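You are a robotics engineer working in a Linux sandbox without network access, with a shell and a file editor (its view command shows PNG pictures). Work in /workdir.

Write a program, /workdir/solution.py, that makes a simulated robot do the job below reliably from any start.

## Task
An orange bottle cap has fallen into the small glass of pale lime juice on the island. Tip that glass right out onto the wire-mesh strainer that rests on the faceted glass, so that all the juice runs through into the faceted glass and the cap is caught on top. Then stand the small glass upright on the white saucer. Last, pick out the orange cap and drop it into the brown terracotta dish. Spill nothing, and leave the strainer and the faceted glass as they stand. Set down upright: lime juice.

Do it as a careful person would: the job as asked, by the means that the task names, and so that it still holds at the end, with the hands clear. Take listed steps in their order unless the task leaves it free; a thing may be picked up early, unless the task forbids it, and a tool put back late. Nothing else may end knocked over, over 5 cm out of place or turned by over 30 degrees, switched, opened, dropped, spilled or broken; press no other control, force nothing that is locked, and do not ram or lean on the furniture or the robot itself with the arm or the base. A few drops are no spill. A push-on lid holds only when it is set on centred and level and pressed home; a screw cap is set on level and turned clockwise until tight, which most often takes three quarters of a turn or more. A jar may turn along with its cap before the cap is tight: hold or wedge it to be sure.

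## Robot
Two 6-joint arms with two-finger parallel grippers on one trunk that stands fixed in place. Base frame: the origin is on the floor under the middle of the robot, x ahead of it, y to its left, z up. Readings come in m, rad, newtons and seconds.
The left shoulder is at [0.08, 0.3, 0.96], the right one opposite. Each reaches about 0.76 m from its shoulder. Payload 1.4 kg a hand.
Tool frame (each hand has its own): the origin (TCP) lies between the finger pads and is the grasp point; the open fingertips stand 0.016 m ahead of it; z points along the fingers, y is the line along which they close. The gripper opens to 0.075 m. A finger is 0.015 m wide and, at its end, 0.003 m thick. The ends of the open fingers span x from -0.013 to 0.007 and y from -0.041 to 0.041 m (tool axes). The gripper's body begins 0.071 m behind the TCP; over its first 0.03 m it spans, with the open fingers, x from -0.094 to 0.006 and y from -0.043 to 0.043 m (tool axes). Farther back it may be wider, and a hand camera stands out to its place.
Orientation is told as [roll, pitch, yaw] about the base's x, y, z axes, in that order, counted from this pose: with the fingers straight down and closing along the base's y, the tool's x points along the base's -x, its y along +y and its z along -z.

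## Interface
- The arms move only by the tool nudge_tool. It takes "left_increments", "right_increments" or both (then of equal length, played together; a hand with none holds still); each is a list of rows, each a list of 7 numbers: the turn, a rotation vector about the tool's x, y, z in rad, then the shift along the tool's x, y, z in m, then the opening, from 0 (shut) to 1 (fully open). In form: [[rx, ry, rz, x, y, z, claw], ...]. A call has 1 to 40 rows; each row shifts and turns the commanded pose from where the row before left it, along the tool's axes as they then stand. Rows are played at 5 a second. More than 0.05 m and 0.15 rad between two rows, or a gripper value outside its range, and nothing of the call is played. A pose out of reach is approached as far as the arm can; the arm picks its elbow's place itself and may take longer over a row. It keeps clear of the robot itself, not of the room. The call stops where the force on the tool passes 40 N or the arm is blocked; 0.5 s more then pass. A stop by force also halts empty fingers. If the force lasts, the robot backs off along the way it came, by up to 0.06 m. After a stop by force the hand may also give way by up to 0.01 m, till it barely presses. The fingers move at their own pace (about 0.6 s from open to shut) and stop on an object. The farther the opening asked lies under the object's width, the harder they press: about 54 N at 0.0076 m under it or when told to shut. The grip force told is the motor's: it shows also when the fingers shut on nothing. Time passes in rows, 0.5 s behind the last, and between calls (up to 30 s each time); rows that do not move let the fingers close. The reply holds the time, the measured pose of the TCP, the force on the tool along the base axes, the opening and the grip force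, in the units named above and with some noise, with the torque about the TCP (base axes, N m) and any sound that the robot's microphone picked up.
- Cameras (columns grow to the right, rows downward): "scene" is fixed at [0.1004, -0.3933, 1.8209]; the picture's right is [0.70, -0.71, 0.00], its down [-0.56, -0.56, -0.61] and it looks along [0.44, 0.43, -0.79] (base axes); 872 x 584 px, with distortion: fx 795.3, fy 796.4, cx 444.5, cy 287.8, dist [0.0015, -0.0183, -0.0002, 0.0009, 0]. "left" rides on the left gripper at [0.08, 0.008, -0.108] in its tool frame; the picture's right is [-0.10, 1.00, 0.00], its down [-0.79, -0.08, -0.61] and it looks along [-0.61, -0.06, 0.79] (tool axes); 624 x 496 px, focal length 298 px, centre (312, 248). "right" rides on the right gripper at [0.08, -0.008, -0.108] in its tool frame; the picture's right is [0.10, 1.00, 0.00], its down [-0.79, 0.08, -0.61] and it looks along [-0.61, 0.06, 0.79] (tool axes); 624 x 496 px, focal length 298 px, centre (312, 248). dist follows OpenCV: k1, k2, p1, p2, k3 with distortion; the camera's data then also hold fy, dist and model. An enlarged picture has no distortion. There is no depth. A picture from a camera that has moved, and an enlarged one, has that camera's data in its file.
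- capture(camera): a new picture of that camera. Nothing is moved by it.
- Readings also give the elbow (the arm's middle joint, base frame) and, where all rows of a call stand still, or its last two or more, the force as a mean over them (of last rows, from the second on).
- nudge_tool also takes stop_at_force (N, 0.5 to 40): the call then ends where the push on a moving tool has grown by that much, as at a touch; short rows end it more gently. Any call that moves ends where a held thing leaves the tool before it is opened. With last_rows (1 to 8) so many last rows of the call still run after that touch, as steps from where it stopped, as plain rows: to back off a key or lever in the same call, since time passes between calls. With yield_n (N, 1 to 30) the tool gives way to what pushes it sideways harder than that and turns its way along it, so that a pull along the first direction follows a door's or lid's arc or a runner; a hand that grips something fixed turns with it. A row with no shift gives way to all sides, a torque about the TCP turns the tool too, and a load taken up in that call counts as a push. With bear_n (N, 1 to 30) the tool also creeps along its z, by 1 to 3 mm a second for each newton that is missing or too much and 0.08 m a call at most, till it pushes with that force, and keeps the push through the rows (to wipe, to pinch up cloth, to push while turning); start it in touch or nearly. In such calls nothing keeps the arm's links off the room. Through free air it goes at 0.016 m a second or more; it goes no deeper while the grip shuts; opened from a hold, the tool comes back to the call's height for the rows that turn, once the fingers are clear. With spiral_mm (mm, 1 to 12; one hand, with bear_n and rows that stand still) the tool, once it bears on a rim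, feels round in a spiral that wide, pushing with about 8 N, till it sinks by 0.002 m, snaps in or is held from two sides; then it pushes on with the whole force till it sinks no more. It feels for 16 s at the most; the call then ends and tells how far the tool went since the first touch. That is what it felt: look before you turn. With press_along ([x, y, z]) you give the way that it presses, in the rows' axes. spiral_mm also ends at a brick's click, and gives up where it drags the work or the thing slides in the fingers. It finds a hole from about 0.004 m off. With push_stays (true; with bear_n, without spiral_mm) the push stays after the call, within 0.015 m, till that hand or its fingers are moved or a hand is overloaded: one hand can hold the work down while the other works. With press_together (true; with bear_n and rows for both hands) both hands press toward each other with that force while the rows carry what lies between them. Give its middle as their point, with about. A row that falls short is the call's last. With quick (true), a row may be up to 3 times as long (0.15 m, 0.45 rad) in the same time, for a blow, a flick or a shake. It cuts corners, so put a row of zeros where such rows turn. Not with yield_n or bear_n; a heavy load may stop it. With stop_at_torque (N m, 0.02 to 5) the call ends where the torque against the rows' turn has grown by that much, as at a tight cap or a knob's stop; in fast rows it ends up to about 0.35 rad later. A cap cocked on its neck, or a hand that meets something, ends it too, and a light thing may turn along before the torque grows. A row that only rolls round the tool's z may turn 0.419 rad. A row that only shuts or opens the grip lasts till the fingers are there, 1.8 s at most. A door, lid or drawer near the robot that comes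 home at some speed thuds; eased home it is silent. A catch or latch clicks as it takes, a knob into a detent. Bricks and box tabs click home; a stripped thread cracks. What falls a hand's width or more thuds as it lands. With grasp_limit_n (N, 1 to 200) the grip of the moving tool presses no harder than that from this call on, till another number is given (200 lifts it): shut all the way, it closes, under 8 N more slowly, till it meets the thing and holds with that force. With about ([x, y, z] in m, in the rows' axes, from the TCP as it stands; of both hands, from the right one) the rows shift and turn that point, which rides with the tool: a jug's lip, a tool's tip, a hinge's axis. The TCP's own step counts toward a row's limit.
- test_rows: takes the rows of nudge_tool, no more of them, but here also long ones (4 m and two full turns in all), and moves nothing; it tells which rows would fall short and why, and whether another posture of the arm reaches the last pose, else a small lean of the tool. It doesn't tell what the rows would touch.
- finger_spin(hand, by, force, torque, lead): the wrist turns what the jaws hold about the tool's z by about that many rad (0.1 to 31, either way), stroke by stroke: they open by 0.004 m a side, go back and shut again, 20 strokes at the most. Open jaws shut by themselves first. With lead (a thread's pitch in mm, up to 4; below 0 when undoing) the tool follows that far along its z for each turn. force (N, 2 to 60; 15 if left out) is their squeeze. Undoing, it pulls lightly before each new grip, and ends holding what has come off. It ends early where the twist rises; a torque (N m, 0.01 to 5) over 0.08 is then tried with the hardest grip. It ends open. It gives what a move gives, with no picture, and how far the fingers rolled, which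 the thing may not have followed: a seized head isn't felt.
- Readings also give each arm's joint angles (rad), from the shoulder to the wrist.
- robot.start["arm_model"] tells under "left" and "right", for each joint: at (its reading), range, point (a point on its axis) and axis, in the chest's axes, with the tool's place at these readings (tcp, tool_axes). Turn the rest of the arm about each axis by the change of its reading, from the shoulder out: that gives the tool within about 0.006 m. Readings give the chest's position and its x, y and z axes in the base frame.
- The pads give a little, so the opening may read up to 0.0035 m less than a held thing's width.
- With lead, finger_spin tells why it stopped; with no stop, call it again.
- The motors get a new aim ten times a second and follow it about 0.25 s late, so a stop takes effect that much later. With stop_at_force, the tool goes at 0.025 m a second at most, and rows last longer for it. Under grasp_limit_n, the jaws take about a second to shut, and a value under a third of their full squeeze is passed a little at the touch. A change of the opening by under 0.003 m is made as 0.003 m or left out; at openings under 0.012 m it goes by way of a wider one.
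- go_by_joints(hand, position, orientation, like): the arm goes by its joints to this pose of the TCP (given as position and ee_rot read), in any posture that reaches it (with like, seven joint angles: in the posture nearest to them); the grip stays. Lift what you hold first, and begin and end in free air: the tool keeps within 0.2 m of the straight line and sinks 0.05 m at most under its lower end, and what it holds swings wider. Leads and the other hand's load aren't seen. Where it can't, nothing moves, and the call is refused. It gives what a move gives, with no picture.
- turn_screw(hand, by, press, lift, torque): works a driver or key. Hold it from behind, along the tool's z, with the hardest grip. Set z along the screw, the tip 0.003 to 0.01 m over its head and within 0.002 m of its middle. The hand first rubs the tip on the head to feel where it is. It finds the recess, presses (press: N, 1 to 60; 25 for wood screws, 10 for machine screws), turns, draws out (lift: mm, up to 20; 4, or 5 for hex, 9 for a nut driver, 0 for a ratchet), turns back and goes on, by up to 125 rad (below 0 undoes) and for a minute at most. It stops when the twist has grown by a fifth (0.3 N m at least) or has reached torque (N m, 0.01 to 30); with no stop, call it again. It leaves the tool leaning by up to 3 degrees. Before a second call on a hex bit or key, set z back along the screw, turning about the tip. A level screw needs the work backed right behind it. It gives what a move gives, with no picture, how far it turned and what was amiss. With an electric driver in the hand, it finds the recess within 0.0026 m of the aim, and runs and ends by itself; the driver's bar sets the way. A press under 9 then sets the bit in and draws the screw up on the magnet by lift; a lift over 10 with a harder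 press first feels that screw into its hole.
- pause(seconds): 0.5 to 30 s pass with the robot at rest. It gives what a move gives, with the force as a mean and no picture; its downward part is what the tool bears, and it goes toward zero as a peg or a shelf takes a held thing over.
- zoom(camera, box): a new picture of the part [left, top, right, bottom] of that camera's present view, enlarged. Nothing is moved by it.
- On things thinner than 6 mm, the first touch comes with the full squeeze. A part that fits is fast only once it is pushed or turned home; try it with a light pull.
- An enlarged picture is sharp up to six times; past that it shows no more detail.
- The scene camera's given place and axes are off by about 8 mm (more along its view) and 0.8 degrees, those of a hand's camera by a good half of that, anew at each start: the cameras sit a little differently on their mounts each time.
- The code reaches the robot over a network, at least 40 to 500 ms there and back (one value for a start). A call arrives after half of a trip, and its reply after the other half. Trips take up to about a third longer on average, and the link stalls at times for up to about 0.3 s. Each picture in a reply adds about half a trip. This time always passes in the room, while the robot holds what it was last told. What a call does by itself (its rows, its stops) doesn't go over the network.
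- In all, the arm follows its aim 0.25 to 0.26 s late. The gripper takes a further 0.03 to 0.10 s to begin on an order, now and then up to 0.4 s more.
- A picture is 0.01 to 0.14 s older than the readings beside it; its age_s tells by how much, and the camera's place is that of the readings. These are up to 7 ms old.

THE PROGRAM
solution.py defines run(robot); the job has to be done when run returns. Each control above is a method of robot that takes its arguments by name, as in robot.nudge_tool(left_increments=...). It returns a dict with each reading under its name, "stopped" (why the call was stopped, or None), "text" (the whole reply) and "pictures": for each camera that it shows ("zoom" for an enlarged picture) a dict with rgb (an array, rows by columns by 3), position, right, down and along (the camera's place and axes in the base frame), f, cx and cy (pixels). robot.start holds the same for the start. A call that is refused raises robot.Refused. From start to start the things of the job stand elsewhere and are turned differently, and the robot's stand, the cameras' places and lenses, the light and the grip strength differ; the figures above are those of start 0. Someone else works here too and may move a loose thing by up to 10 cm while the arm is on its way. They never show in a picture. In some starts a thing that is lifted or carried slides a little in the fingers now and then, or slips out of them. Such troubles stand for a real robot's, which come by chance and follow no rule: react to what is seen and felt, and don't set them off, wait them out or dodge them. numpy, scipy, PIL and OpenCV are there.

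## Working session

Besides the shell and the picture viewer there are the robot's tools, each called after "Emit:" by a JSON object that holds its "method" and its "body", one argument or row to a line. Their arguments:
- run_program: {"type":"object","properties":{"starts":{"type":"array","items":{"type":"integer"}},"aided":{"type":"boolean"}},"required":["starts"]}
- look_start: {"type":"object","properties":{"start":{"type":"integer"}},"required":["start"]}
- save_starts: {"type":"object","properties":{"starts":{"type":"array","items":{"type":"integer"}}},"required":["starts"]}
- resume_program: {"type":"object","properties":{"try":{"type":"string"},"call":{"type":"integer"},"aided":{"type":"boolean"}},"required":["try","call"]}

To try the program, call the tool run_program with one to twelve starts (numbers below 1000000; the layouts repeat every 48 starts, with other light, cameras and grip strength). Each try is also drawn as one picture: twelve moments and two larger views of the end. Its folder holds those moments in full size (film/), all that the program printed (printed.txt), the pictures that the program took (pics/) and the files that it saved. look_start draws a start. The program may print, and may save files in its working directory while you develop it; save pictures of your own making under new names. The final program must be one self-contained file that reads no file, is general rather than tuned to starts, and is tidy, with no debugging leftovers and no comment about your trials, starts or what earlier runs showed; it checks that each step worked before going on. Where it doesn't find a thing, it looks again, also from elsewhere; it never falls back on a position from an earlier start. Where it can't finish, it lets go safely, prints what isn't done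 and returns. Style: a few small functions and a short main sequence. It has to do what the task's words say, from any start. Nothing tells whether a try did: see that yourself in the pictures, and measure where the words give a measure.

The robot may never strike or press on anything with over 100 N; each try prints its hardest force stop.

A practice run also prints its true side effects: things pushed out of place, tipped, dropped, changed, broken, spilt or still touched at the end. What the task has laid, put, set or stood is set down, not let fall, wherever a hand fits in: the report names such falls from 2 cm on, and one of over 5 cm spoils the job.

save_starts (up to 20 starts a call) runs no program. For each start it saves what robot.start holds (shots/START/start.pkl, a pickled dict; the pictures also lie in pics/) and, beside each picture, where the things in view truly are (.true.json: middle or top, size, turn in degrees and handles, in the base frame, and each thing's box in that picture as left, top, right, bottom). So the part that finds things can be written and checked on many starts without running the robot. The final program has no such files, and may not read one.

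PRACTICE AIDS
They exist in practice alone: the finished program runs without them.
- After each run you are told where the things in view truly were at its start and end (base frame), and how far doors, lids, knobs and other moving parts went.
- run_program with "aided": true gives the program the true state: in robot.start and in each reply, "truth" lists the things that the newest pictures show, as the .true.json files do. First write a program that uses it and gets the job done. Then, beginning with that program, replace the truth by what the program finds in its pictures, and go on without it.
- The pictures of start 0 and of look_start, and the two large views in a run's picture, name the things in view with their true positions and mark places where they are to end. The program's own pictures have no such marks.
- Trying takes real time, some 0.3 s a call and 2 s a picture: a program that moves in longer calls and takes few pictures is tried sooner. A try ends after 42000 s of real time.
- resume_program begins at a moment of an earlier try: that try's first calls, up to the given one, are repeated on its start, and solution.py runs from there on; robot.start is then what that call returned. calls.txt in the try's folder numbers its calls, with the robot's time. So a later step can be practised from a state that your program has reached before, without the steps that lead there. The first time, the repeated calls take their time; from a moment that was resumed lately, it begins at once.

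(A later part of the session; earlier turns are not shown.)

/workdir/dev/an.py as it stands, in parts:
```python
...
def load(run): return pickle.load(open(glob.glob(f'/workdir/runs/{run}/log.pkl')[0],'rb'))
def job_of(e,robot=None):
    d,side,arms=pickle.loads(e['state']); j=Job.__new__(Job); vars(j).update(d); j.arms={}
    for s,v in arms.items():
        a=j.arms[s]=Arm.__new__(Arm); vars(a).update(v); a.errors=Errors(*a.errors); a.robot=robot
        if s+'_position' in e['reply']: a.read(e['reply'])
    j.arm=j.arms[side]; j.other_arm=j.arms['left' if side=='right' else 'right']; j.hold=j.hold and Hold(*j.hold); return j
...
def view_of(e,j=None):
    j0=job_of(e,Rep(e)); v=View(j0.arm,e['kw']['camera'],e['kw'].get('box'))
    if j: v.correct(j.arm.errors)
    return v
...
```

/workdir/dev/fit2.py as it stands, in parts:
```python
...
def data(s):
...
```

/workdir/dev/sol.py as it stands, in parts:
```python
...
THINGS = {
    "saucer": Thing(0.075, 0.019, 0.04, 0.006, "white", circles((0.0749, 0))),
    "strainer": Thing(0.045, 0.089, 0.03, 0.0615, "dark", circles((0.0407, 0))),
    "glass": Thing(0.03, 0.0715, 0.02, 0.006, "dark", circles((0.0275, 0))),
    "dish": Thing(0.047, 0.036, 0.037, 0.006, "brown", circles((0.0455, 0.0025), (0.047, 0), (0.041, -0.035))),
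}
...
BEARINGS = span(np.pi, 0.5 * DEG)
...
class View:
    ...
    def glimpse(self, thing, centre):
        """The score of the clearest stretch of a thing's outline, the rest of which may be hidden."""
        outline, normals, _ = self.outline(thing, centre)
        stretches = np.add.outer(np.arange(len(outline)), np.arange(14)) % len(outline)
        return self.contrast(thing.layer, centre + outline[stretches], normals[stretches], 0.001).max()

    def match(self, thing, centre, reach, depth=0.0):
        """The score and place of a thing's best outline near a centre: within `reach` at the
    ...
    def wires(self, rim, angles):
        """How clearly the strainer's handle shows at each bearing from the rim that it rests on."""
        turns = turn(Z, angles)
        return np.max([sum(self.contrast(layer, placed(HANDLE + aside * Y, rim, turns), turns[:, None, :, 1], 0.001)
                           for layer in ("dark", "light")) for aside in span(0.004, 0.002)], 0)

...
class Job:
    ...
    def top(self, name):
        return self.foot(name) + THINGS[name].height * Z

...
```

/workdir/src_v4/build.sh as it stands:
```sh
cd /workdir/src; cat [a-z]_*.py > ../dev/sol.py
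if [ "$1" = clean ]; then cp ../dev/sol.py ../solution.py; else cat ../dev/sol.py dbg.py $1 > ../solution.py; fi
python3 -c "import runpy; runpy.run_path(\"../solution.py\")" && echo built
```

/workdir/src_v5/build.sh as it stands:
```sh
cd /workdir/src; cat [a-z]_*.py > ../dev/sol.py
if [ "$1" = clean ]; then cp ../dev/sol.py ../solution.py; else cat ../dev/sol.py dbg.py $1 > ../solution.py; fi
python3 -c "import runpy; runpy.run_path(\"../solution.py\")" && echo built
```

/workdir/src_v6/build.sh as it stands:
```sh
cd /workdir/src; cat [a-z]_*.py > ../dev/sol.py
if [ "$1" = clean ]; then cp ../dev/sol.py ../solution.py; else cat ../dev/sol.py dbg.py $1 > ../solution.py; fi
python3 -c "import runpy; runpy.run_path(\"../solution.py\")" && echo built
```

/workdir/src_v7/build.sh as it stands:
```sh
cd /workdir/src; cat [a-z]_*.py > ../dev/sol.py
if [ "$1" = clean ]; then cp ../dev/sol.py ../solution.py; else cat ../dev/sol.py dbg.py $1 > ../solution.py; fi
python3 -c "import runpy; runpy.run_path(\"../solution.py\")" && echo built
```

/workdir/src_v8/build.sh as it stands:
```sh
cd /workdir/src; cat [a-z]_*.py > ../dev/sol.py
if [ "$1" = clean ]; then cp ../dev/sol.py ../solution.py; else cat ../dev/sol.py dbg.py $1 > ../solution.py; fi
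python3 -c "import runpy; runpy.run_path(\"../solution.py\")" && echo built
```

```bash
cd /workdir; cp -r src src_v9; cd src; sh build.sh; awk 'length>120' ../dev/sol.py
```

```text
built
```

Emit:
{"method": "run_program", "body": {
  "starts": [1058,1059,1060,1061,1062,1063,1064,1065,1066,1067,1068,1069],
  "aided": true
}}

```text
start 1058: the program ran to its end; ended at 441 s after 234 calls; force stops 0; side effects: none; picture: runs/062_start1058/film.png
truly, at the start (base frame, m): lime juice glass middle [0.527, -0.22, 0.953], turned -89.0 degrees; faceted glass middle [0.657, -0.013, 0.962], turned -64.0 degrees; salt saucer top [0.694, -0.176, 0.923], turned -88.0 degrees; bottle cap middle [0.526, -0.22, 0.935], turned -89.0 degrees; terracotta dish middle [0.514, 0.2, 0.936], turned 175.0 degrees; saucer middle [0.694, -0.176, 0.927], turned -88.0 degrees; right middle island unit door middle [0.494, -0.165, 0.509], turned to 0.0 degrees (shut 0.0, open 108.0)
truly, at the end (base frame, m): lime juice glass middle [0.693, -0.175, 0.959], turned -100.0 degrees; faceted glass middle [0.657, -0.013, 0.962], turned -64.0 degrees; salt saucer top [0.694, -0.176, 0.923], turned -88.0 degrees; bottle cap middle [0.496, 0.193, 0.939], turned 31.0 degrees; terracotta dish middle [0.514, 0.2, 0.936], turned 175.0 degrees
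truly, parts that move: right middle island unit door turns from 0 (shut) to 108 (open) degrees: 0 at the start, 0 to 0 on the way, 0 at the end; top left island unit drawer slides from 0 (shut) to 475 (open) mm: 0 at the start, 0 to 0 on the way, 0 at the end
Trouble: the glass slid down in the fingers.
Trouble: the fingers missed the cap.

start 1059: the program ran to its end; ended at 279 s after 159 calls; force stops 0; side effects: none; picture: runs/062_start1059/film.png
truly, at the start (base frame, m): lime juice glass middle [0.49, -0.249, 0.96], turned -85.0 degrees; faceted glass middle [0.493, -0.134, 0.969], turned -33.0 degrees; salt saucer top [0.664, -0.144, 0.93], turned 175.0 degrees; bottle cap middle [0.49, -0.249, 0.942], turned -85.0 degrees; terracotta dish middle [0.559, 0.127, 0.944], turned 146.0 degrees; tea strainer middle [0.496, -0.086, 1.016], turned -93.0 degrees; saucer middle [0.664, -0.144, 0.934], turned 175.0 degrees; right middle island unit door middle [0.454, -0.196, 0.517], turned to 0.0 degrees (shut 0.0, open 108.0); top left island unit drawer middle [0.59, 0.543, 0.787], slid to 0.0 (shut 0.0, open 0.475)
truly, at the end (base frame, m): lime juice glass middle [0.669, -0.142, 0.966], turned -63.0 degrees; faceted glass middle [0.493, -0.134, 0.969], turned -33.0 degrees; salt saucer top [0.664, -0.144, 0.93], turned 175.0 degrees; bottle cap middle [0.545, 0.119, 0.946], turned 46.0 degrees; terracotta dish middle [0.559, 0.127, 0.944], turned 146.0 degrees
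truly, parts that move: right middle island unit door turns from 0 (shut) to 108 (open) degrees: 0 at the start, 0 to 0 on the way, 0 at the end; top left island unit drawer slides from 0 (shut) to 475 (open) mm: 0 at the start, 0 to 0 on the way, 0 at the end

start 1060: the program ran to its end; ended at 318 s after 143 calls; force stops 0; side effects: none; picture: runs/062_start1060/film.png
truly, at the start (base frame, m): lime juice glass middle [0.463, -0.22, 0.965], turned -91.0 degrees; faceted glass middle [0.429, 0.024, 0.974], turned -100.0 degrees; salt saucer top [0.607, -0.333, 0.935], turned 6.0 degrees; bottle cap middle [0.463, -0.22, 0.947], turned -91.0 degrees; terracotta dish middle [0.437, 0.164, 0.948], turned -61.0 degrees; tea strainer middle [0.474, 0.041, 1.02], turned -160.0 degrees; saucer middle [0.607, -0.333, 0.939], turned 6.0 degrees
truly, at the end (base frame, m): lime juice glass middle [0.472, -0.216, 0.965], turned -91.0 degrees; faceted glass middle [0.429, 0.024, 0.974], turned -100.0 degrees; salt saucer top [0.607, -0.333, 0.935], turned 6.0 degrees; bottle cap middle [0.431, 0.021, 1.006], turned 21.0 degrees; terracotta dish middle [0.437, 0.164, 0.948], turned -61.0 degrees; saucer middle [0.607, -0.333, 0.939], turned 6.0 degrees; tea strainer middle [0.476, 0.043, 1.02], turned -160.0 degrees
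truly, parts that move: right middle island unit door turns from 0 (shut) to 108 (open) degrees: 0 at the start, 0 to 0 on the way, 0 at the end
Trouble: the strainer is nowhere to be seen.
Trouble: the strainer is nowhere to be seen.
Trouble: the strainer is nowhere to be seen.
Trouble: the strainer is nowhere to be seen.
Trouble: the strainer is nowhere to be seen.
Trouble: the strainer is nowhere to be seen.
Trouble: the strainer is nowhere to be seen.
Trouble: the strainer is nowhere to be seen.
Not done: stand the glass on the saucer; put the cap in the dish.

start 1061: the program ran to its end; ended at 403 s after 204 calls; force stops 0; side effects: none; picture: runs/062_start1061/film.png
truly, at the start (base frame, m): lime juice glass middle [0.438, -0.275, 0.957], turned -95.0 degrees; faceted glass middle [0.451, 0.036, 0.966], turned 130.0 degrees; salt saucer top [0.592, -0.351, 0.927], turned 98.0 degrees; terracotta dish middle [0.451, 0.223, 0.94], turned 6.0 degrees; tea strainer middle [0.434, -0.01, 1.012], turned 70.0 degrees; saucer middle [0.592, -0.351, 0.931], turned 98.0 degrees
truly, at the end (base frame, m): lime juice glass middle [0.593, -0.353, 0.963], turned -107.0 degrees; faceted glass middle [0.451, 0.036, 0.966], turned 130.0 degrees; bottle cap middle [0.464, 0.237, 0.943], turned 66.0 degrees; terracotta dish middle [0.451, 0.223, 0.94], turned 6.0 degrees
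truly, parts that move: right middle island unit door turns from 0 (shut) to 108 (open) degrees: 0 at the start, 0 to 0 on the way, 0 at the end; top left island unit drawer slides from 0 (shut) to 475 (open) mm: 0 at the start, 0 to 0 on the way, 0 at the end
Trouble: stopped in row 9 (right hand): the held thing left the tool; the commanded pose is now the measured one.

start 1062: the program ran to its end; ended at 317 s after 168 calls; force stops 0; side effects: none; picture: runs/062_start1062/film.png
truly, at the start (base frame, m): lime juice glass middle [0.546, -0.239, 0.954], turned -88.0 degrees; faceted glass middle [0.513, -0.107, 0.963], turned -143.0 degrees; salt saucer top [0.723, -0.371, 0.924], turned -2.0 degrees; terracotta dish middle [0.644, 0.149, 0.938], turned 128.0 degrees; tea strainer middle [0.558, -0.126, 1.01], turned 157.0 degrees; saucer middle [0.723, -0.371, 0.928], turned -2.0 degrees; right middle island unit door middle [0.513, -0.184, 0.511], turned to 0.0 degrees (shut 0.0, open 108.0)
truly, at the end (base frame, m): lime juice glass middle [0.725, -0.369, 0.96], turned -109.0 degrees; faceted glass middle [0.513, -0.107, 0.963], turned -143.0 degrees; salt saucer top [0.723, -0.371, 0.924], turned -2.0 degrees; bottle cap middle [0.657, 0.16, 0.936], turned -7.0 degrees; terracotta dish middle [0.644, 0.149, 0.938], turned 128.0 degrees
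truly, parts that move: right middle island unit door turns from 0 (shut) to 108 (open) degrees: 0 at the start, 0 to 0 on the way, 0 at the end

start 1063: the program ran to its end; ended at 351 s after 211 calls; force stops 0; side effects: none; picture: runs/062_start1063/film.png
truly, at the start (base frame, m): lime juice glass middle [0.556, -0.275, 0.965], turned -88.0 degrees; faceted glass middle [0.571, -0.023, 0.974], turned -132.0 degrees; salt saucer top [0.683, -0.237, 0.935], turned 99.0 degrees; bottle cap middle [0.556, -0.275, 0.946], turned -88.0 degrees; terracotta dish middle [0.618, 0.17, 0.948], turned -73.0 degrees; saucer middle [0.683, -0.237, 0.939], turned 99.0 degrees; tea strainer middle [0.618, -0.034, 1.02], turned 168.0 degrees; right middle island unit door middle [0.523, -0.22, 0.521], turned to 0.0 degrees (shut 0.0, open 108.0)
truly, at the end (base frame, m): lime juice glass middle [0.683, -0.238, 0.971], turned -90.0 degrees; faceted glass middle [0.571, -0.023, 0.974], turned -132.0 degrees; salt saucer top [0.683, -0.237, 0.935], turned 99.0 degrees; bottle cap middle [0.602, 0.162, 0.951], turned -144.0 degrees; terracotta dish middle [0.617, 0.17, 0.948], turned -76.0 degrees
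truly, parts that move: right middle island unit door turns from 0 (shut) to 108 (open) degrees: 0 at the start, 0 to 0 on the way, 0 at the end; right island unit drawer slides from 0 (shut) to 475 (open) mm: 0 at the start, 0 to 0 on the way, 0 at the end; top left island unit drawer slides from 0 (shut) to 475 (open) mm: 0 at the start, 0 to 0 on the way, 0 at the end
Trouble: the glass slid down in the fingers.

start 1064: the program ran to its end; ended at 319 s after 154 calls; force stops 0; side effects: none; picture: runs/062_start1064/film.png
truly, at the start (base frame, m): lime juice glass middle [0.534, -0.251, 0.955], turned -90.0 degrees; faceted glass middle [0.608, -0.048, 0.964], turned -8.0 degrees; salt saucer top [0.706, -0.238, 0.925], turned -92.0 degrees; terracotta dish middle [0.614, 0.23, 0.938], turned 76.0 degrees; saucer middle [0.706, -0.238, 0.929], turned -92.0 degrees; tea strainer middle [0.59, -0.003, 1.01], turned -69.0 degrees; right middle island unit door middle [0.503, -0.196, 0.511], turned to 0.0 degrees (shut 0.0, open 108.0)
truly, at the end (base frame, m): lime juice glass middle [0.706, -0.238, 0.961], turned -90.0 degrees; faceted glass middle [0.608, -0.048, 0.964], turned -8.0 degrees; salt saucer top [0.706, -0.238, 0.925], turned -92.0 degrees; bottle cap middle [0.614, 0.231, 0.941], turned 67.0 degrees; terracotta dish middle [0.614, 0.23, 0.938], turned 76.0 degrees
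truly, parts that move: right middle island unit door turns from 0 (shut) to 108 (open) degrees: 0 at the start, 0 to 0 on the way, 0 at the end; right island unit drawer slides from 0 (shut) to 475 (open) mm: 0 at the start, 0 to 0 on the way, 0 at the end; top left island unit drawer slides from 0 (shut) to 475 (open) mm: 0 at the start, 0 to 0 on the way, 0 at the end

start 1065: the program ran to its end; ended at 290 s after 169 calls; force stops 0; side effects: none; picture: runs/062_start1065/film.png
truly, at the start (base frame, m): lime juice glass middle [0.432, -0.258, 0.963], turned -90.0 degrees; faceted glass middle [0.464, -0.164, 0.972], turned -82.0 degrees; salt saucer top [0.602, -0.331, 0.933], turned 92.0 degrees; terracotta dish middle [0.533, 0.252, 0.947], turned 30.0 degrees; tea strainer middle [0.503, -0.135, 1.018], turned -143.0 degrees; saucer middle [0.602, -0.331, 0.937], turned 92.0 degrees; top left island unit drawer middle [0.595, 0.523, 0.79], slid to 0.0 (shut 0.0, open 0.475); pint glass middle [0.728, 0.444, 1.002], turned -90.0 degrees
truly, at the end (base frame, m): lime juice glass middle [0.603, -0.33, 0.969], turned -108.0 degrees; faceted glass middle [0.464, -0.164, 0.972], turned -82.0 degrees; salt saucer top [0.602, -0.331, 0.933], turned 92.0 degrees; bottle cap middle [0.522, 0.269, 0.952], turned 168.0 degrees; terracotta dish middle [0.533, 0.252, 0.947], turned 30.0 degrees
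truly, parts that move: top left island unit drawer slides from 0 (shut) to 475 (open) mm: 0 at the start, 0 to 0 on the way, 0 at the end; right middle island unit door turns from 0 (shut) to 108 (open) degrees: 0 at the start, 0 to 0 on the way, 0 at the end; right island unit drawer slides from 0 (shut) to 475 (open) mm: 0 at the start, 0 to 0 on the way, 0 at the end; second left island unit drawer slides from 0 (shut) to 475 (open) mm: 0 at the start, 0 to 0 on the way, 0 at the end

start 1066: the program ran to its end; ended at 444 s after 211 calls; force stops 0; side effects: none; picture: runs/062_start1066/film.png
truly, at the start (base frame, m): lime juice glass middle [0.573, -0.271, 0.965], turned -88.0 degrees; faceted glass middle [0.529, -0.035, 0.974], turned -119.0 degrees; salt saucer top [0.745, -0.223, 0.935], turned 134.0 degrees; bottle cap middle [0.573, -0.271, 0.947], turned -88.0 degrees; terracotta dish middle [0.642, 0.201, 0.948], turned 178.0 degrees; tea strainer middle [0.577, -0.035, 1.02], turned -179.0 degrees; saucer middle [0.745, -0.223, 0.939], turned 134.0 degrees; right middle island unit door middle [0.54, -0.216, 0.521], turned to 0.0 degrees (shut 0.0, open 108.0)
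truly, at the end (base frame, m): lime juice glass middle [0.737, -0.222, 0.971], turned -84.0 degrees; faceted glass middle [0.529, -0.035, 0.974], turned -119.0 degrees; salt saucer top [0.745, -0.223, 0.935], turned 134.0 degrees; bottle cap middle [0.643, 0.201, 0.947], turned -137.0 degrees; terracotta dish middle [0.642, 0.201, 0.948], turned 178.0 degrees
truly, parts that move: right middle island unit door turns from 0 (shut) to 108 (open) degrees: 0 at the start, 0 to 0 on the way, 0 at the end

start 1067: the program ran to its end; ended at 360 s after 171 calls; force stops 0; side effects: none; picture: runs/062_start1067/film.png
truly, at the start (base frame, m): lime juice glass middle [0.463, -0.283, 0.949], turned -90.0 degrees; faceted glass middle [0.554, -0.049, 0.958], turned 162.0 degrees; salt saucer top [0.624, -0.391, 0.92], turned 66.0 degrees; bottle cap middle [0.463, -0.283, 0.931], turned -90.0 degrees; terracotta dish middle [0.606, 0.182, 0.933], turned -78.0 degrees; saucer middle [0.624, -0.391, 0.923], turned 66.0 degrees; tea strainer middle [0.563, -0.096, 1.005], turned 102.0 degrees; top left island unit drawer middle [0.625, 0.498, 0.776], slid to 0.0 (shut 0.0, open 0.475); right middle island unit door middle [0.432, -0.228, 0.506], turned to 0.0 degrees (shut 0.0, open 108.0)
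truly, at the end (base frame, m): lime juice glass middle [0.625, -0.393, 0.956], turned -97.0 degrees; faceted glass middle [0.554, -0.049, 0.958], turned 162.0 degrees; bottle cap middle [0.616, 0.164, 0.935], turned 53.0 degrees; terracotta dish middle [0.606, 0.182, 0.933], turned -78.0 degrees
truly, parts that move: top left island unit drawer slides from 0 (shut) to 475 (open) mm: 0 at the start, 0 to 0 on the way, 0 at the end; right middle island unit door turns from 0 (shut) to 108 (open) degrees: 0 at the start, 0 to 0 on the way, 0 at the end

start 1068: the program ran to its end; ended at 508 s after 273 calls; force stops 0; side effects: none; picture: runs/062_start1068/film.png
truly, at the start (base frame, m): lime juice glass middle [0.437, -0.125, 0.948], turned -96.0 degrees; faceted glass middle [0.447, 0.203, 0.957], turned 16.0 degrees; salt saucer top [0.626, -0.055, 0.919], turned -115.0 degrees; bottle cap middle [0.437, -0.125, 0.93], turned -96.0 degrees; terracotta dish middle [0.6, 0.169, 0.932], turned -67.0 degrees; tea strainer middle [0.412, 0.237, 1.004], turned -44.0 degrees; right island unit drawer middle [0.563, -0.521, 0.776], slid to 0.0 (shut 0.0, open 0.475)
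truly, at the end (base frame, m): lime juice glass middle [0.626, -0.056, 0.955], turned 149.0 degrees; faceted glass middle [0.447, 0.203, 0.957], turned 16.0 degrees; salt saucer top [0.626, -0.055, 0.919], turned -115.0 degrees; bottle cap middle [0.605, 0.166, 0.93], turned 84.0 degrees; terracotta dish middle [0.6, 0.169, 0.932], turned -67.0 degrees; tea strainer middle [0.413, 0.237, 1.004], turned -44.0 degrees
truly, parts that move: right island unit drawer slides from 0 (shut) to 475 (open) mm: 0 at the start, 0 to 0 on the way, 0 at the end; right middle island unit door turns from 0 (shut) to 108 (open) degrees: 0 at the start, 0 to 0 on the way, 0 at the end
Trouble: stopped in row 9 (right hand): the held thing left the tool; the commanded pose is now the measured one.

start 1069: the program ran to its end; ended at 286 s after 158 calls; force stops 0; side effects: none; picture: runs/062_start1069/film.png
truly, at the start (base frame, m): lime juice glass middle [0.565, -0.206, 0.959], turned -88.0 degrees; faceted glass middle [0.622, -0.065, 0.968], turned -6.0 degrees; salt saucer top [0.723, -0.307, 0.929], turned 93.0 degrees; bottle cap middle [0.565, -0.206, 0.941], turned -88.0 degrees; terracotta dish middle [0.688, 0.145, 0.943], turned 50.0 degrees; saucer middle [0.723, -0.307, 0.933], turned 93.0 degrees; tea strainer middle [0.602, -0.021, 1.015], turned -66.0 degrees; right middle island unit door middle [0.532, -0.151, 0.516], turned to 0.0 degrees (shut 0.0, open 108.0)
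truly, at the end (base frame, m): lime juice glass middle [0.72, -0.306, 0.965], turned -99.0 degrees; faceted glass middle [0.622, -0.065, 0.968], turned -6.0 degrees; salt saucer top [0.723, -0.307, 0.929], turned 93.0 degrees; bottle cap middle [0.678, 0.157, 0.941], turned -38.0 degrees; terracotta dish middle [0.688, 0.145, 0.943], turned 50.0 degrees
truly, parts that move: right middle island unit door turns from 0 (shut) to 108 (open) degrees: 0 at the start, 0 to 0 on the way, 0 at the end
```

```bash
cd /workdir/runs/062_start1060; grep -v -E "adjust|pour_rank" dbg.txt | cut -c1-130 | sed -n 5,14p; cd /workdir/dev; python - <<'E'
from an import *
from PIL import Image
L=load('062_start1060'); es=[e for e in L if e['call'] in('capture','zoom') and ('survey' in e['stack'] or 'strain_juice' in e['stack'][-2:]) ][:6]; T=[]
for e in es:
    j=job_of(e); v=view_of(e); top=j.top('strainer'); th=THINGS['strainer']; im=np.ascontiguousarray(v.data['rgb']).copy()
    print(e['n'],e['call'],e['stack'][-2:],'%.2f %.2f w %.2f'%(v.match(th,top,0.002,0.004)[0],v.glimpse(th,top),v.wires(top,BEARINGS).max()))
    T.append(cv2.resize(im,(420,290),interpolation=cv2.INTER_AREA))
Image.fromarray(np.vstack([np.hstack(T[:3]),np.hstack(T[3:])])).save('m1060.png')
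E
```

```text
[26 62s] calibrate ('right', '[  6.8  10.4 -10.1  21.9  31.4 -28.6   1.   -2.5   0.    5.6   4.4  -9.1  -2.8  -4.1  -0.4  -6.3  -0
[37 86s] still_there glass True
[48 103s] take_glass (10, 0.0577)
[58 126s] still_there strainer True
[61 130s] gauge_hold 10 32 7 (was 10 33) fit [-5.  6.] 39 true [-5.  7.] 40
[78 186s] strain_juice None
[80 186s] search strainer False
[82 194s] search strainer False
[85 202s] recover None
[87 202s] search strainer False
31 capture ['attempt', 'survey'] 0.37 0.45 w 0.26
77 capture ['attempt', 'strain_juice'] 0.19 0.28 w 0.27
79 capture ['attempt', 'survey'] 0.19 0.29 w 0.27
80 capture ['locate', 'look_around'] 0.19 0.29 w 0.27
82 capture ['locate', 'look_around'] 0.19 0.29 w 0.27
86 capture ['attempt', 'survey'] 0.20 0.29 w 0.27
```

View /workdir/dev/m1060.png

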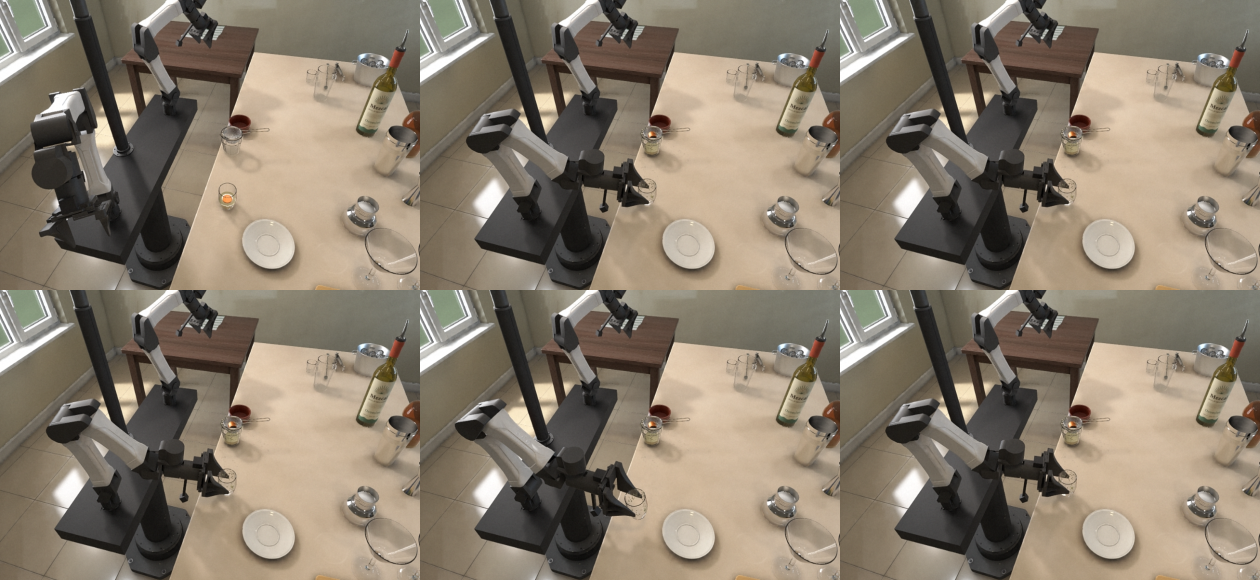

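```bash
cd /workdir/src && ls && wc -l *.py && cat e_look.py
```

```text
a_geom.py
b_arm.py
body1.py
body2.py
body3.py
body4.py
body5.py
body9.py
build.sh
c_view.py
d_work.py
dbg.py
dbg.txt
drop.py
e_look.py
ed.py
f_glass.py
g_cap.py
h_fallen.py
loop.py
mkres.py
moved.py
res17.txt
slip.py
z_main.py
   70 a_geom.py
  158 b_arm.py
    2 body1.py
    8 body2.py
   12 body3.py
    5 body4.py
    2 body5.py
    3 body9.py
  150 c_view.py
  167 d_work.py
   62 dbg.py
   17 drop.py
  206 e_look.py
    6 ed.py
  231 f_glass.py
  203 g_cap.py
  105 h_fallen.py
   14 loop.py
   20 mkres.py
   10 moved.py
    9 slip.py
   61 z_main.py
 1521 total
# ------------------------------------------------------------------ finding things

def lookalike(job, view, name, place):
    """Whether an outline belongs to another thing. The saucer has a ring as wide as the glass's rim."""
    def taken(other):
        if (name, other) == ("glass", "saucer"):
            return norm(view.level(place - view.place, job.floor(other)[2]) - job.floor(other)) < 0.008
        return (name, other) != ("saucer", "glass") and norm(place - job.top(other)) < 0.05

    return any(taken(other) for other in job.spots if other != name)


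def candidates(job, view, name):
    """The likeliest places of a thing in a view. Glassware far from the saucer is less likely the job's."""
    thing = THINGS[name]
    middles, reach = ([job.top(name)], 0.2) if name in job.spots else (list(BASES.values()), 0.8)
    tiles = [tile for tile in grid(span(0.25, 0.1) + 0.58, span(0.6, 0.1) - 0.05, [job.table + thing.height])
             if norm(tile - middles).min() < reach and view.local(tile)[2] > 0.1]
    found = [view.match(thing, view.match(thing, tile, 0.052)[1], 0.004, 0.04) for tile in tiles]
    if name in ("strainer", "glass"):
        found = [(score - 3 * max(norm(place - job.top("saucer")) - 0.5, 0), place) for score, place in found]
    return [place for score, place in sorted(found, key=lambda match: -match[0])[:3] if score > 0.2]


def search(job, view, name):
    """Look for a thing in a view and note its spot. Gives a sighting: close-up, name, place in it."""
    thing = THINGS[name]
    for place in candidates(job, view, name):
        if view.shows(place) and not lookalike(job, view, name, place):
            close = view.zoom(place, 0.15 if name == "strainer" else 0.1)
            score, place = close.match(thing, place, 0.006, 0.04)
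            if score > 0.36 and (name != "strainer" or close.wires(place, BEARINGS).max() > 0.17):
                job.spots[name] = close.level(place - close.place, job.table + thing.height) * [1, 1, 0]
                job.spots[name] = close.level(place - close.place, job.top(name)[2]) * [1, 1, 0]
                return close, name, close.local(place)
    return None


def look_around(job, likely):
    """One view after another: the scene camera's, then the free hand's from several sides."""
    withdraw(job)
    yield View(job.arm, "scene")
    if job.hold:
        travel(job, job.arm.raised(job.pickup[-1], 0.06) + np.eye(6)[0] * 0.3 * job.arm.rest[0])
        yield View(job.arm, "scene")
    else:
        for count, point in enumerate([*likely, *likely, *grid([0.48, 0.66], [-0.35, -0.1, 0.15], [job.table])]):
            travel(job, viewpoint(job, [point], LOOKOUTS[count % 3]))
            yield View(job.arm, job.arm.side)


def close_ups(job, point, radius):
    """Look at a point with the scene camera, and with the hand's from either side."""
    views = [View(job.arm, "scene").zoom(point, radius)]
    for side in (1, -1):
        travel(job, viewpoint(job, [point], (0, 0.4, 1.1, 0.7, 0.4 * side, -1.6 * side), 0.4))
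        views.append(View(job.arm, job.arm.side).zoom(point, radius))
    return views


def locate(job, name):
    for view in look_around(job, [job.top(name)] if name in job.spots else []):
        if sighting := search(job, view, name):
            if (name, view.camera) == ("glass", "scene"):
                job.scene = view
            return sighting
    job.loose |= job.emptied and name == "glass"
    raise Trouble(f"the {name} is nowhere to be seen")


def still_there(job, name):
    """Whether a thing shows where it is thought to be. From the fixed camera, a glimpse of it will do."""
    thing, top = THINGS[name], job.top(name)
    for camera in ("scene", job.arm.side):
        view = View(job.arm, camera)
        if view.shows(top):
            view = view.zoom(top, 0.1)
            if view.match(thing, top, 0.002, 0.004)[0] > 0.25 or camera == "scene" and view.glimpse(thing, top) > 0.45:
                return True
    return False


def survey(job):
    """Find again whatever no longer shows where it stood."""
    withdraw(job)
    view = View(job.arm, "scene")
    for name in list(job.spots):
        if view.match(THINGS[name], job.top(name), 0.002, 0.004)[0] < 0.3:
            locate(job, name)


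def approach(job, name, plan):
    """Go to the start of the postures planned at a thing, and plan anew if it has been moved.
    The empty hand, which starts lowest, comes and goes from above, clear of wherever that may be."""
    arm, rise = job.arm, 0 if job.hold or job.cap else 0.05
    for _ in range(3):
        way, before = plan(), job.spots[name]
        if way is None:
            raise Trouble(f"the {name} is out of reach")
        travel(job, arm.raised(way[0], rise))
        arm.settle(way[0], 0.003, 3)
        if still_there(job, name):
            return way
        arm.settle(arm.raised(way[0], rise), 0.01)
        locate(job, name)
        if norm(job.spots[name] - before) < 0.004:
            travel(job, way[0])
            return way
    raise Trouble(f"the {name} does not stay put")


def fingertip_rays(views):
    """Towards the open fingertips, in camera axes: they alone are dark in every picture."""
    view = views[0]
    brightest = np.max([each.data["rgb"][..., 1] for each in views], 0)
    rays = []
    for column, row in view.pixels(placed(FINGERTIPS, *view.tool)).astype(int) - [50, 40]:
        window = brightest[row:row + 80, column:column + 100]
        patches = cv2.connectedComponents(cv2.threshold(window, 0, 1, cv2.THRESH_BINARY_INV | cv2.THRESH_OTSU)[1])[1]
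        rows, columns = np.nonzero(patches == np.bincount(patches[patches > 0]).argmax())
        rays.append(view.ray((column + columns[rows <= rows.min() + 1].mean(), row + rows.min())) @ view.axes)
    return np.array(rays)


def adjust(job, sightings, hand_view, tips=None):
    """Fit the errors, the island's height and the things' places to (view, name, seen) sightings."""
    names, views = list(job.spots), {hand_view, *(view for view, _, _ in sightings)}
    usual = np.concatenate(USUAL_ERRORS)

    def misfit(x):
        *errors, rest = np.split(x, np.cumsum([len(part) for part in USUAL_ERRORS]))
        job.arm.errors, job.table = Errors(*errors), rest[0]
        job.spots = {name: np.r_[xy, 0] for name, xy in zip(names, rest[1:].reshape(-1, 2))}
        for view in views:
            view.correct(job.arm.errors)
        parts = []
        for view, name, seen in sightings:
            expected = view.local(job.top(name))
            parts += [(unit(expected) * norm(seen) - seen) / 0.0005, [(norm(expected) / norm(seen) - 1) / 0.01]]
        if tips is not None:
            parts += list((unit(hand_view.local(placed(FINGERTIPS, *hand_view.tool))) - tips) / 0.002)
        gaps = np.concatenate(parts)
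        softened = np.sign(gaps) * np.sqrt(4 * np.log1p(gaps**2 / 4))
        return np.r_[softened, x[:len(usual)] / usual, (job.table - USUAL_HEIGHT) / 0.015]

    guess = np.concatenate([*job.arm.errors, [job.table], *(job.spots[name][:2] for name in names)])
    return misfit(least_squares(misfit, guess, x_scale=0.01, ftol=1e-4).x)


def find_edge(job, views):
    """The island's near edge. From in front of the island, its outline is the slab's lower side."""
    offset, angle = grid(np.arange(0.1, 0.65, 0.003), span(50 * DEG, 0.7 * DEG)).T
    axes = turn(Z, angle)
    nearest = np.min([axes[..., 0] @ spot for spot in job.spots.values()], 0) - offset
    offset, axes = (part[(nearest > 0.02) & (nearest < 0.22)] for part in (offset, axes))
    line = placed(grid([0], span(0.45, 0.02), [job.table]), offset[:, None] * axes[..., 0], axes)
    scores = sum(view.contrast("beige", line - SLAB * Z * (axes[..., 0] @ view.place < offset)[:, None, None],
                               -axes[:, None, :, 0], 0.005) for view in views)
    job.edge = offset[scores.argmax()], axes[scores.argmax(), :, 0]


def sight(job, view, name, reach):
    """A list with the sighting of a thing near its expected place, or an empty one."""
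    view.correct(job.arm.errors)
    if view.shows(job.top(name)):
        score, place = view.match(THINGS[name], job.top(name), reach, reach + 0.005)
        if score > 0.38:
            return [(view, name, view.local(place))]
    return []


def calibrate(job):
    """Find the things, and measure the arm's and the cameras' errors against them."""
    job.spots, job.calibrated, job.table, job.arm.errors = {}, False, USUAL_HEIGHT, NO_ERRORS
    fixed = [locate(job, name) for name in THINGS]
    job.scene, views, sightings = View(job.arm, "scene"), [], []
    for like in LOOKOUTS:
        travel(job, viewpoint(job, [job.top(name) for name in ("strainer", *THINGS)], like))
        views.append(View(job.arm, job.arm.side))
        for names, reach in (("strainer", "saucer", "dish"), 0.05 if len(sightings) < 6 else 0.02), (["glass"], 0.02):
            sightings += [each for name in names for each in sight(job, views[-1], name, reach)]
            adjust(job, fixed + sightings, views[0])
    tips = fingertip_rays(views)
    adjust(job, fixed + sightings, views[0], tips)
    sightings = [each for view in views for name in THINGS for each in sight(job, view, name, 0.006)]
    misfit = adjust(job, fixed + sightings, views[0], tips)
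    if len(sightings) < 8 or np.percentile(abs(misfit), 80) > 2.2:
        raise Trouble("the cameras do not agree on where things stand")
    job.scene.correct(job.arm.errors)
    find_edge(job, [job.scene, *views])
    views += [view for view, name, _ in fixed if name == "strainer"]
    job.handle = BEARINGS[np.argmax(sum(view.wires(job.top("strainer"), BEARINGS) for view in views))]
    job.calibrated = True


def choose_arm(job, worth, bonus):
    """Change over to the other arm if its worth for what comes next is higher by over the bonus."""
    job.swap_arms()
    other = worth()
    job.swap_arms()
    if other > worth() + bonus:
        withdraw(job)
        job.swap_arms()
        calibrate(job)
```

```bash
cd /workdir/src && cat z_main.py && cat build.sh
```

```text
# ------------------------------------------------------------------ the job

STEPS = {"strain the juice": strain_juice, "stand the glass on the saucer": stand_on_saucer,
         "put the cap in the dish": move_cap}


def recover(job):
    """After trouble: see whether the hand still holds its load, and get clear."""
    arm = job.arm
    arm.read(arm.robot.pause(seconds=1))
    if job.hold and arm.squeeze < 3:
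        job.leave_glass()
    if arm.width < CAP_LEAST:
        job.cap, job.misses = None, min(job.misses + 1, 3)
    if not (job.hold or job.cap):
        arm.grip(min(arm.width + 0.012, OPEN))
        arm.play([arm.raised(arm.q, 0.07)], 0.4)
        arm.grip(OPEN)
    withdraw(job)


def attempt(job, step, tries=8):
    for count in range(tries):
        try:
            if count:
                recover(job)
            if job.loose:
                right_glass(job)
            if not job.calibrated or count == tries // 2 and not (job.hold or job.cap):
                calibrate(job)
            survey(job)
            step(job)
            return True
        except (Trouble, job.arm.robot.Refused) as trouble:
            print(f"Trouble: {trouble}.")
    return False


def let_go(job):
    """Put whatever is still held back where it was taken from, and draw the hand clear."""
    recover(job)
    if job.hold:
        set_down(job, job.pickup)
    if job.cap:
        travel(job, job.pickup[0])
        release_cap(job, job.pickup)


def run(robot):
    job, left = Job(robot), list(STEPS)
    try:
        for arm in job.other_arm, job.arm:
            arm.play([np.r_[arm.q[0], arm.rest[1:]], arm.rest])
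        while left and attempt(job, STEPS[left[0]]):
            left.pop(0)
        if left:
            let_go(job)
    except (Trouble, robot.Refused) as trouble:
        print(f"Trouble: {trouble}.")
    if left:
        print("Not done: " + "; ".join(left) + ".")
cd /workdir/src; cat [a-z]_*.py > ../dev/sol.py
if [ "$1" = clean ]; then cp ../dev/sol.py ../solution.py; else cat ../dev/sol.py dbg.py $1 > ../solution.py; fi
python3 -c "import runpy; runpy.run_path(\"../solution.py\")" && echo built
```

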